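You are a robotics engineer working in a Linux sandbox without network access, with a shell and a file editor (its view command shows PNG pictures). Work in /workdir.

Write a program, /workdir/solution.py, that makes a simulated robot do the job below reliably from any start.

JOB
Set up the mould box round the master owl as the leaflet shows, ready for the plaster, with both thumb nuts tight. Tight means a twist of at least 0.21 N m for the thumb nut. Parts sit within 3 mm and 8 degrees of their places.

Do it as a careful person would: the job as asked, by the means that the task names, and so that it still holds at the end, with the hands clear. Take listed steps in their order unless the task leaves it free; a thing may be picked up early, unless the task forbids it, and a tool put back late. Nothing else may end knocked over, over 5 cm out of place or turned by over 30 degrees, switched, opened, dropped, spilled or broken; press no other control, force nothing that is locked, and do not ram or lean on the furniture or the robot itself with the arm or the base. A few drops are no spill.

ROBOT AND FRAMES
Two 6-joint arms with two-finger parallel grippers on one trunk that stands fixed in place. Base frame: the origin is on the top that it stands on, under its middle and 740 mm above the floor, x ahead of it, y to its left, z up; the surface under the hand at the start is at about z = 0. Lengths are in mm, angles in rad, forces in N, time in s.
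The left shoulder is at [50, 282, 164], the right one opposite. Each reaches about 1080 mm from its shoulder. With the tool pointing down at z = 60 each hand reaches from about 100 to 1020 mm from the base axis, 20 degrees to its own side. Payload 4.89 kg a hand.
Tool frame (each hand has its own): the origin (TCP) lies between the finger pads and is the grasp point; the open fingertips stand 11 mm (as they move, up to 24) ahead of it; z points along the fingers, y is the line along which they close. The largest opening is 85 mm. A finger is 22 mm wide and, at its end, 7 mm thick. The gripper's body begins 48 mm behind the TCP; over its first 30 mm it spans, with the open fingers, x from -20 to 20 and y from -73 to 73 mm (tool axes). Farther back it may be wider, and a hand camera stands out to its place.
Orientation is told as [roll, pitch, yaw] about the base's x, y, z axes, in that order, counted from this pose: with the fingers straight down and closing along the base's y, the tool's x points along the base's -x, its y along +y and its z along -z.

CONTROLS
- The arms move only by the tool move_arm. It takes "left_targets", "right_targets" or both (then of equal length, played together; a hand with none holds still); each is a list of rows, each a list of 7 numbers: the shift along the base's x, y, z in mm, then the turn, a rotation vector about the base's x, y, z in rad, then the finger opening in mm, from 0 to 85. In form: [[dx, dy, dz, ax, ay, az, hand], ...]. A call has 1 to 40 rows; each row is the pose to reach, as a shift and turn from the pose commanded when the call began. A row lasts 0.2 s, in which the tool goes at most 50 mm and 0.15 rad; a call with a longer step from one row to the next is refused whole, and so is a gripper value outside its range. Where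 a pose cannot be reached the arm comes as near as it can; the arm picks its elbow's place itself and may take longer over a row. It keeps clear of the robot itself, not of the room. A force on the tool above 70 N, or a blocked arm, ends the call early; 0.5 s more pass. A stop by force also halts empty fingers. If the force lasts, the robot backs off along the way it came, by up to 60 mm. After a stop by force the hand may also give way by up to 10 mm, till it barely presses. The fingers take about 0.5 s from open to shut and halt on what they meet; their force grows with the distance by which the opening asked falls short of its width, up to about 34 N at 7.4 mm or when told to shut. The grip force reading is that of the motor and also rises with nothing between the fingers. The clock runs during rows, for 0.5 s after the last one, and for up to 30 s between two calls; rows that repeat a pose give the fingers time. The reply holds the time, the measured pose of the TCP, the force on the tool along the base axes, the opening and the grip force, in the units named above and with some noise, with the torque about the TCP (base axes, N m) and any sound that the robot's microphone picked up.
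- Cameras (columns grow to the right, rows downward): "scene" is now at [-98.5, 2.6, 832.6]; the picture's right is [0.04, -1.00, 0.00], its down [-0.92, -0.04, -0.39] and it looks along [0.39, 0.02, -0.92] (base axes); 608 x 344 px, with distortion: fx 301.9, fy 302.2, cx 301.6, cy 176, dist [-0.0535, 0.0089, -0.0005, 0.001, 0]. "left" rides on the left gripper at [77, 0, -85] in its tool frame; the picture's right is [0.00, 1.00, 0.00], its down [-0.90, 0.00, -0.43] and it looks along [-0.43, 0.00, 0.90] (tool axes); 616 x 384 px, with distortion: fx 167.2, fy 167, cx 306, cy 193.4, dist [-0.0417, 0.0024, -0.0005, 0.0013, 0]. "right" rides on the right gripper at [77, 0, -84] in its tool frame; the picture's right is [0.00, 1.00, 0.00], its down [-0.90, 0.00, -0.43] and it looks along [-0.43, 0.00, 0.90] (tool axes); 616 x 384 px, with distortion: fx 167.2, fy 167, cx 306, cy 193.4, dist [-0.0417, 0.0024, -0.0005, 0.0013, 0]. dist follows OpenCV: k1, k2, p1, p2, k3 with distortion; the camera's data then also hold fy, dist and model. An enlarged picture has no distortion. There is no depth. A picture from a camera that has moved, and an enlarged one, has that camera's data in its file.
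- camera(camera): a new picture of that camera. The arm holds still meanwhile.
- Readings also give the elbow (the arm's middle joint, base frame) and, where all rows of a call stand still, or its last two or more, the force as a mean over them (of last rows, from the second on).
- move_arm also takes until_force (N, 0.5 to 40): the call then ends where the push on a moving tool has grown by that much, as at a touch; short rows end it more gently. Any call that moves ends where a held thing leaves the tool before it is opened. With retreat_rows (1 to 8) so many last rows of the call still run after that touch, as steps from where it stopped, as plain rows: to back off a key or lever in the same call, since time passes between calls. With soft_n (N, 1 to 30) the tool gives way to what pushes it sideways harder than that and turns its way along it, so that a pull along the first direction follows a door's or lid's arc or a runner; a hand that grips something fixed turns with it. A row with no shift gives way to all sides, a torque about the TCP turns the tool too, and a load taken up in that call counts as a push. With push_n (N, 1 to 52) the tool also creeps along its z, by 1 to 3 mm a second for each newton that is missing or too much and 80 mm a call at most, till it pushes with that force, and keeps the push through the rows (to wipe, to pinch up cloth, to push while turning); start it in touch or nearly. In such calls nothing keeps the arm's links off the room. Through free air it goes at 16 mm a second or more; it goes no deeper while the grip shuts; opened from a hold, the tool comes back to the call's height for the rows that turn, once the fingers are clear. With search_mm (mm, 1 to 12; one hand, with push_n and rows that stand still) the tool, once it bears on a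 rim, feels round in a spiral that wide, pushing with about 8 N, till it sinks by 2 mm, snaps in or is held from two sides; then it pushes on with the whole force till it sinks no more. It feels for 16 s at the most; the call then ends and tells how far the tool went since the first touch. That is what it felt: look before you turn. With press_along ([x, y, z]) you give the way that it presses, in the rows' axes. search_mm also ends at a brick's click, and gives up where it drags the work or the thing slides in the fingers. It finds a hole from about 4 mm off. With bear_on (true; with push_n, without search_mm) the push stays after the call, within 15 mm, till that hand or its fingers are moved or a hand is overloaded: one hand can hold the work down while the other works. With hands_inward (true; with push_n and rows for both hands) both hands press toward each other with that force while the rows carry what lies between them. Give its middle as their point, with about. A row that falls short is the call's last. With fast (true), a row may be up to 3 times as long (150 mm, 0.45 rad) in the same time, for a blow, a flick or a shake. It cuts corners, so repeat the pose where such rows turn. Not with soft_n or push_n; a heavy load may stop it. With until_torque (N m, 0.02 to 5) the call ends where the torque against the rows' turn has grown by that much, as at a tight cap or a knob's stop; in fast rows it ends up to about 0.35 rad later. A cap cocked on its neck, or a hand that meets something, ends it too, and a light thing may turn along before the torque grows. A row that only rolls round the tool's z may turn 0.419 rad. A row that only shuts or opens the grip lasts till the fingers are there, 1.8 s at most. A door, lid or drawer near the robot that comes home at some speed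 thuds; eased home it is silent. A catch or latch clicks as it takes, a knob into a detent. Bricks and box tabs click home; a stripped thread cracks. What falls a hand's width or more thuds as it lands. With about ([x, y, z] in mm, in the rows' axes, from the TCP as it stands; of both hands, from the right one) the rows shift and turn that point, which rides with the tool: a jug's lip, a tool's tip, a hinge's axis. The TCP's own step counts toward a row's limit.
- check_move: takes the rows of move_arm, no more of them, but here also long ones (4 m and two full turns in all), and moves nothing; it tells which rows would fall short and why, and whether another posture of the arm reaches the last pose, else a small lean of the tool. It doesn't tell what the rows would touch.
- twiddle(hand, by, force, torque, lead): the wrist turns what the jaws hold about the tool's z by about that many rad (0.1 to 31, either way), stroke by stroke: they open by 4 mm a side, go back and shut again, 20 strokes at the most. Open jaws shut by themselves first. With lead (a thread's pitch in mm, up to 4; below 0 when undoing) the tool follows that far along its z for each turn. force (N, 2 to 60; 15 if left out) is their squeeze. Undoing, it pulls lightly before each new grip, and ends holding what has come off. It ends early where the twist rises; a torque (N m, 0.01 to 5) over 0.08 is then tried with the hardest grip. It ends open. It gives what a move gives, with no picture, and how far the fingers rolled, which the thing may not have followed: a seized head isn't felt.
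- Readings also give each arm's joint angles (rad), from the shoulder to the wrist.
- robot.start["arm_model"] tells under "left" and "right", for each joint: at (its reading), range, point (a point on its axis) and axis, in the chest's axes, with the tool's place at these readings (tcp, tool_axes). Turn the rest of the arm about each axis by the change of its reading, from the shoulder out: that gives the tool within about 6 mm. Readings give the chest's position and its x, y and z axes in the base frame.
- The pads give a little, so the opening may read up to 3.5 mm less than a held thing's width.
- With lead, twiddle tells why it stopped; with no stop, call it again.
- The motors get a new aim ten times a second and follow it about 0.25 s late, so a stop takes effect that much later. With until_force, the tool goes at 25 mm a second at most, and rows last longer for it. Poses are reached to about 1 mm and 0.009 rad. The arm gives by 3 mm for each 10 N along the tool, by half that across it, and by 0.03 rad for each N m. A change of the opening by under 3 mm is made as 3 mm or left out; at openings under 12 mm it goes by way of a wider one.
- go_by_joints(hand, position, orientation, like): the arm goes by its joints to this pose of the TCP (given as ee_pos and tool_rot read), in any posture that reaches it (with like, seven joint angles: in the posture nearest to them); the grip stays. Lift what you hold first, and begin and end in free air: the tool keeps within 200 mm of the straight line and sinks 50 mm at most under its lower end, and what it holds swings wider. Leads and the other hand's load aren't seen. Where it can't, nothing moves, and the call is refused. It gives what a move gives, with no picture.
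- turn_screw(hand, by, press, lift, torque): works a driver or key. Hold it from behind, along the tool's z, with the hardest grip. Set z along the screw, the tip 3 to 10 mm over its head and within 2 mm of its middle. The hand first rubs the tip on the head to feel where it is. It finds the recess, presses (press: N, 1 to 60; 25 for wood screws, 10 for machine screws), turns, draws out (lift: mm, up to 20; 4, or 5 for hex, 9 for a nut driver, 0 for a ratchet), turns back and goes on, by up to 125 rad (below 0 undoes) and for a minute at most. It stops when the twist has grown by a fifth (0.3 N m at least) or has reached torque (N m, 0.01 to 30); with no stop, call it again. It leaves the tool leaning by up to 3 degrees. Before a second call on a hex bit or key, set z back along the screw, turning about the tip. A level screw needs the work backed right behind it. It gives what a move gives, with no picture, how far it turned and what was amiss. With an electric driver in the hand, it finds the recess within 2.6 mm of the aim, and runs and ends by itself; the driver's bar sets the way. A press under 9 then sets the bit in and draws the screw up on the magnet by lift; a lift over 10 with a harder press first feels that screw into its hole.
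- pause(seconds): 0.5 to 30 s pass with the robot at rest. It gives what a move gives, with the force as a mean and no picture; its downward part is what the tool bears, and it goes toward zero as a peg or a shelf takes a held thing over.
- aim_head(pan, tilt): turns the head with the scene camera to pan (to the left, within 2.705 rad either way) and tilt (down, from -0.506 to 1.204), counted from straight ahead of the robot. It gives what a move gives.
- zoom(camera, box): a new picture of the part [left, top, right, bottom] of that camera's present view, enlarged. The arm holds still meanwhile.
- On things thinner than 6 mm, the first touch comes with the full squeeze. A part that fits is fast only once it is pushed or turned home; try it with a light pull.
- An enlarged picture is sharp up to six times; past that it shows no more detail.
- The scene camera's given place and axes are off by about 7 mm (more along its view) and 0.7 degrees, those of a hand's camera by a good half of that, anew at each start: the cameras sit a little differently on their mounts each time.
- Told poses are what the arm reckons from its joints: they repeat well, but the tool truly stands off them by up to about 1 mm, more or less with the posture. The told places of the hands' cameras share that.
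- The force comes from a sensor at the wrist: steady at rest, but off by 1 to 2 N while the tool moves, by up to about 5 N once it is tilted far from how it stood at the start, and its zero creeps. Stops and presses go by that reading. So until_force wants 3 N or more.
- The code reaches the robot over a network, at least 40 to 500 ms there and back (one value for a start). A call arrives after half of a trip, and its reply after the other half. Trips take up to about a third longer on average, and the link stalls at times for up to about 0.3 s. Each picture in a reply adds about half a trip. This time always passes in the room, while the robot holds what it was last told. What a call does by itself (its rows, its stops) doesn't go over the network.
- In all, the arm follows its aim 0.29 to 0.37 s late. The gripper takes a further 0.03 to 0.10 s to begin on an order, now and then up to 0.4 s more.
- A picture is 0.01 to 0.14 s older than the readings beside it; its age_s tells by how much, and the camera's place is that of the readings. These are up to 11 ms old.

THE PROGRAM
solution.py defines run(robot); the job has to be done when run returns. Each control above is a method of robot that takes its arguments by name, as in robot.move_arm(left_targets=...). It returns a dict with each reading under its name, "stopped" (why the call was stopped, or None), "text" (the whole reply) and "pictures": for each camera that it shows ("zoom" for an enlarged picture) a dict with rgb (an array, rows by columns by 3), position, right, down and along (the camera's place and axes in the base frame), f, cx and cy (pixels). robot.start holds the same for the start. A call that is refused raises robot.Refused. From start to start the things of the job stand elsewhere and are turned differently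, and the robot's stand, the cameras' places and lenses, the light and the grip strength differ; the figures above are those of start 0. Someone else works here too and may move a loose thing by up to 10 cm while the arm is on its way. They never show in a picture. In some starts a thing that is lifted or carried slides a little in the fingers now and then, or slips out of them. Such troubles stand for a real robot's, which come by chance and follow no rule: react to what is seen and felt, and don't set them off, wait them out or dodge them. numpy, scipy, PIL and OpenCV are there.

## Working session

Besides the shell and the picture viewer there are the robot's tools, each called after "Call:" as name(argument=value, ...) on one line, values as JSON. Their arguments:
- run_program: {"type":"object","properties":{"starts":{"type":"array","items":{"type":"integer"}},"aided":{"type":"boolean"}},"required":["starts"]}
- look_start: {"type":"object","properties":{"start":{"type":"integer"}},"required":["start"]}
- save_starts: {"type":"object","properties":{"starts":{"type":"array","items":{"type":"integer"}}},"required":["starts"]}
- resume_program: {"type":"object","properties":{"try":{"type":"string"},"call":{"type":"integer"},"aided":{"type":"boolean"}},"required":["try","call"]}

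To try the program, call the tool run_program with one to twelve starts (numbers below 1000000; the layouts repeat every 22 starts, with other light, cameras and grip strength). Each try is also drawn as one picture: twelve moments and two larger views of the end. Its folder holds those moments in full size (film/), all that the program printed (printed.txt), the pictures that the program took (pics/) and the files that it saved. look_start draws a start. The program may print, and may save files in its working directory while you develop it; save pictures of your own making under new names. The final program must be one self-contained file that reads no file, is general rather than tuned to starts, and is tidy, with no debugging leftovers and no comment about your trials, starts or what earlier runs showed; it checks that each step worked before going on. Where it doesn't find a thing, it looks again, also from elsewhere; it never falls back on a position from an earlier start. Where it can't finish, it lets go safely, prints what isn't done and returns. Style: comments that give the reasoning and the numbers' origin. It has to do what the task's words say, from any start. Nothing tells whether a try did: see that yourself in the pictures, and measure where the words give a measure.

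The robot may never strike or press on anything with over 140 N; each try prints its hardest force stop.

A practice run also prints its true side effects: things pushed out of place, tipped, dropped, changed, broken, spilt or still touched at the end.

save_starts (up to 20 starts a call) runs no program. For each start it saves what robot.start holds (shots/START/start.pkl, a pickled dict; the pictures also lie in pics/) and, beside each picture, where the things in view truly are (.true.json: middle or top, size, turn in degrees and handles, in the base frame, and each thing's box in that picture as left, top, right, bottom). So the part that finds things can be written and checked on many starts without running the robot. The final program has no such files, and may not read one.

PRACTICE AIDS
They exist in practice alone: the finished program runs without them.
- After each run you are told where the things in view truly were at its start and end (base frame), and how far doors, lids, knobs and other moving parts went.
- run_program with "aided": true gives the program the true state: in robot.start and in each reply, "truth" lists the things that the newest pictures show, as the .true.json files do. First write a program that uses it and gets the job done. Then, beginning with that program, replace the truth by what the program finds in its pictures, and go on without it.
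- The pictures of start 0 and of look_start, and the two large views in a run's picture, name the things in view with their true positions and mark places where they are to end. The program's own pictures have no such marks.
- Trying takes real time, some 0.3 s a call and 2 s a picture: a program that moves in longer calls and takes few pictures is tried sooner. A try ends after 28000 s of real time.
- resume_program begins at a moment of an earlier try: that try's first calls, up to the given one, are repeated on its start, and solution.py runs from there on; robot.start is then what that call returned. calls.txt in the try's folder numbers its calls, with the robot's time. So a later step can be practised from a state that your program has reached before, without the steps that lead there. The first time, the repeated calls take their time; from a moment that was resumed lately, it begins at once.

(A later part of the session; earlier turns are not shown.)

View /tmp/a.png

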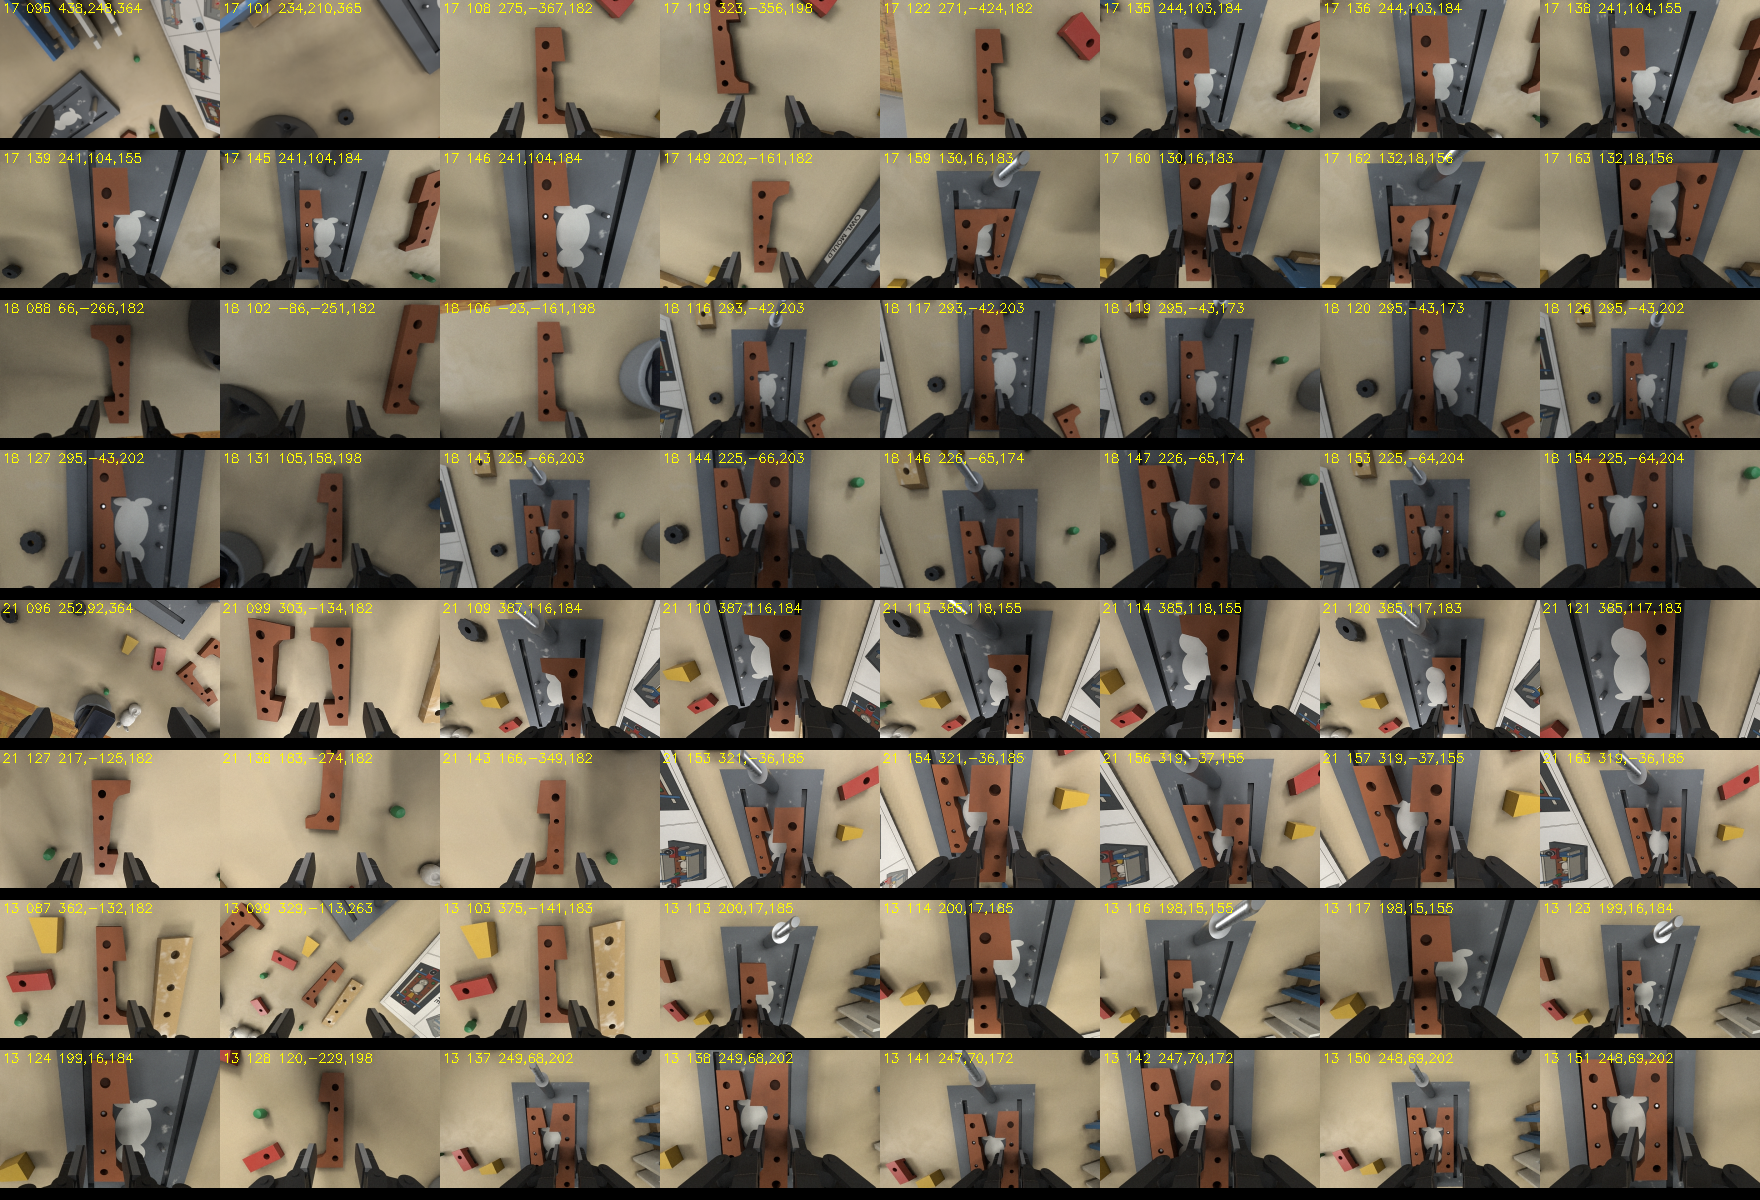

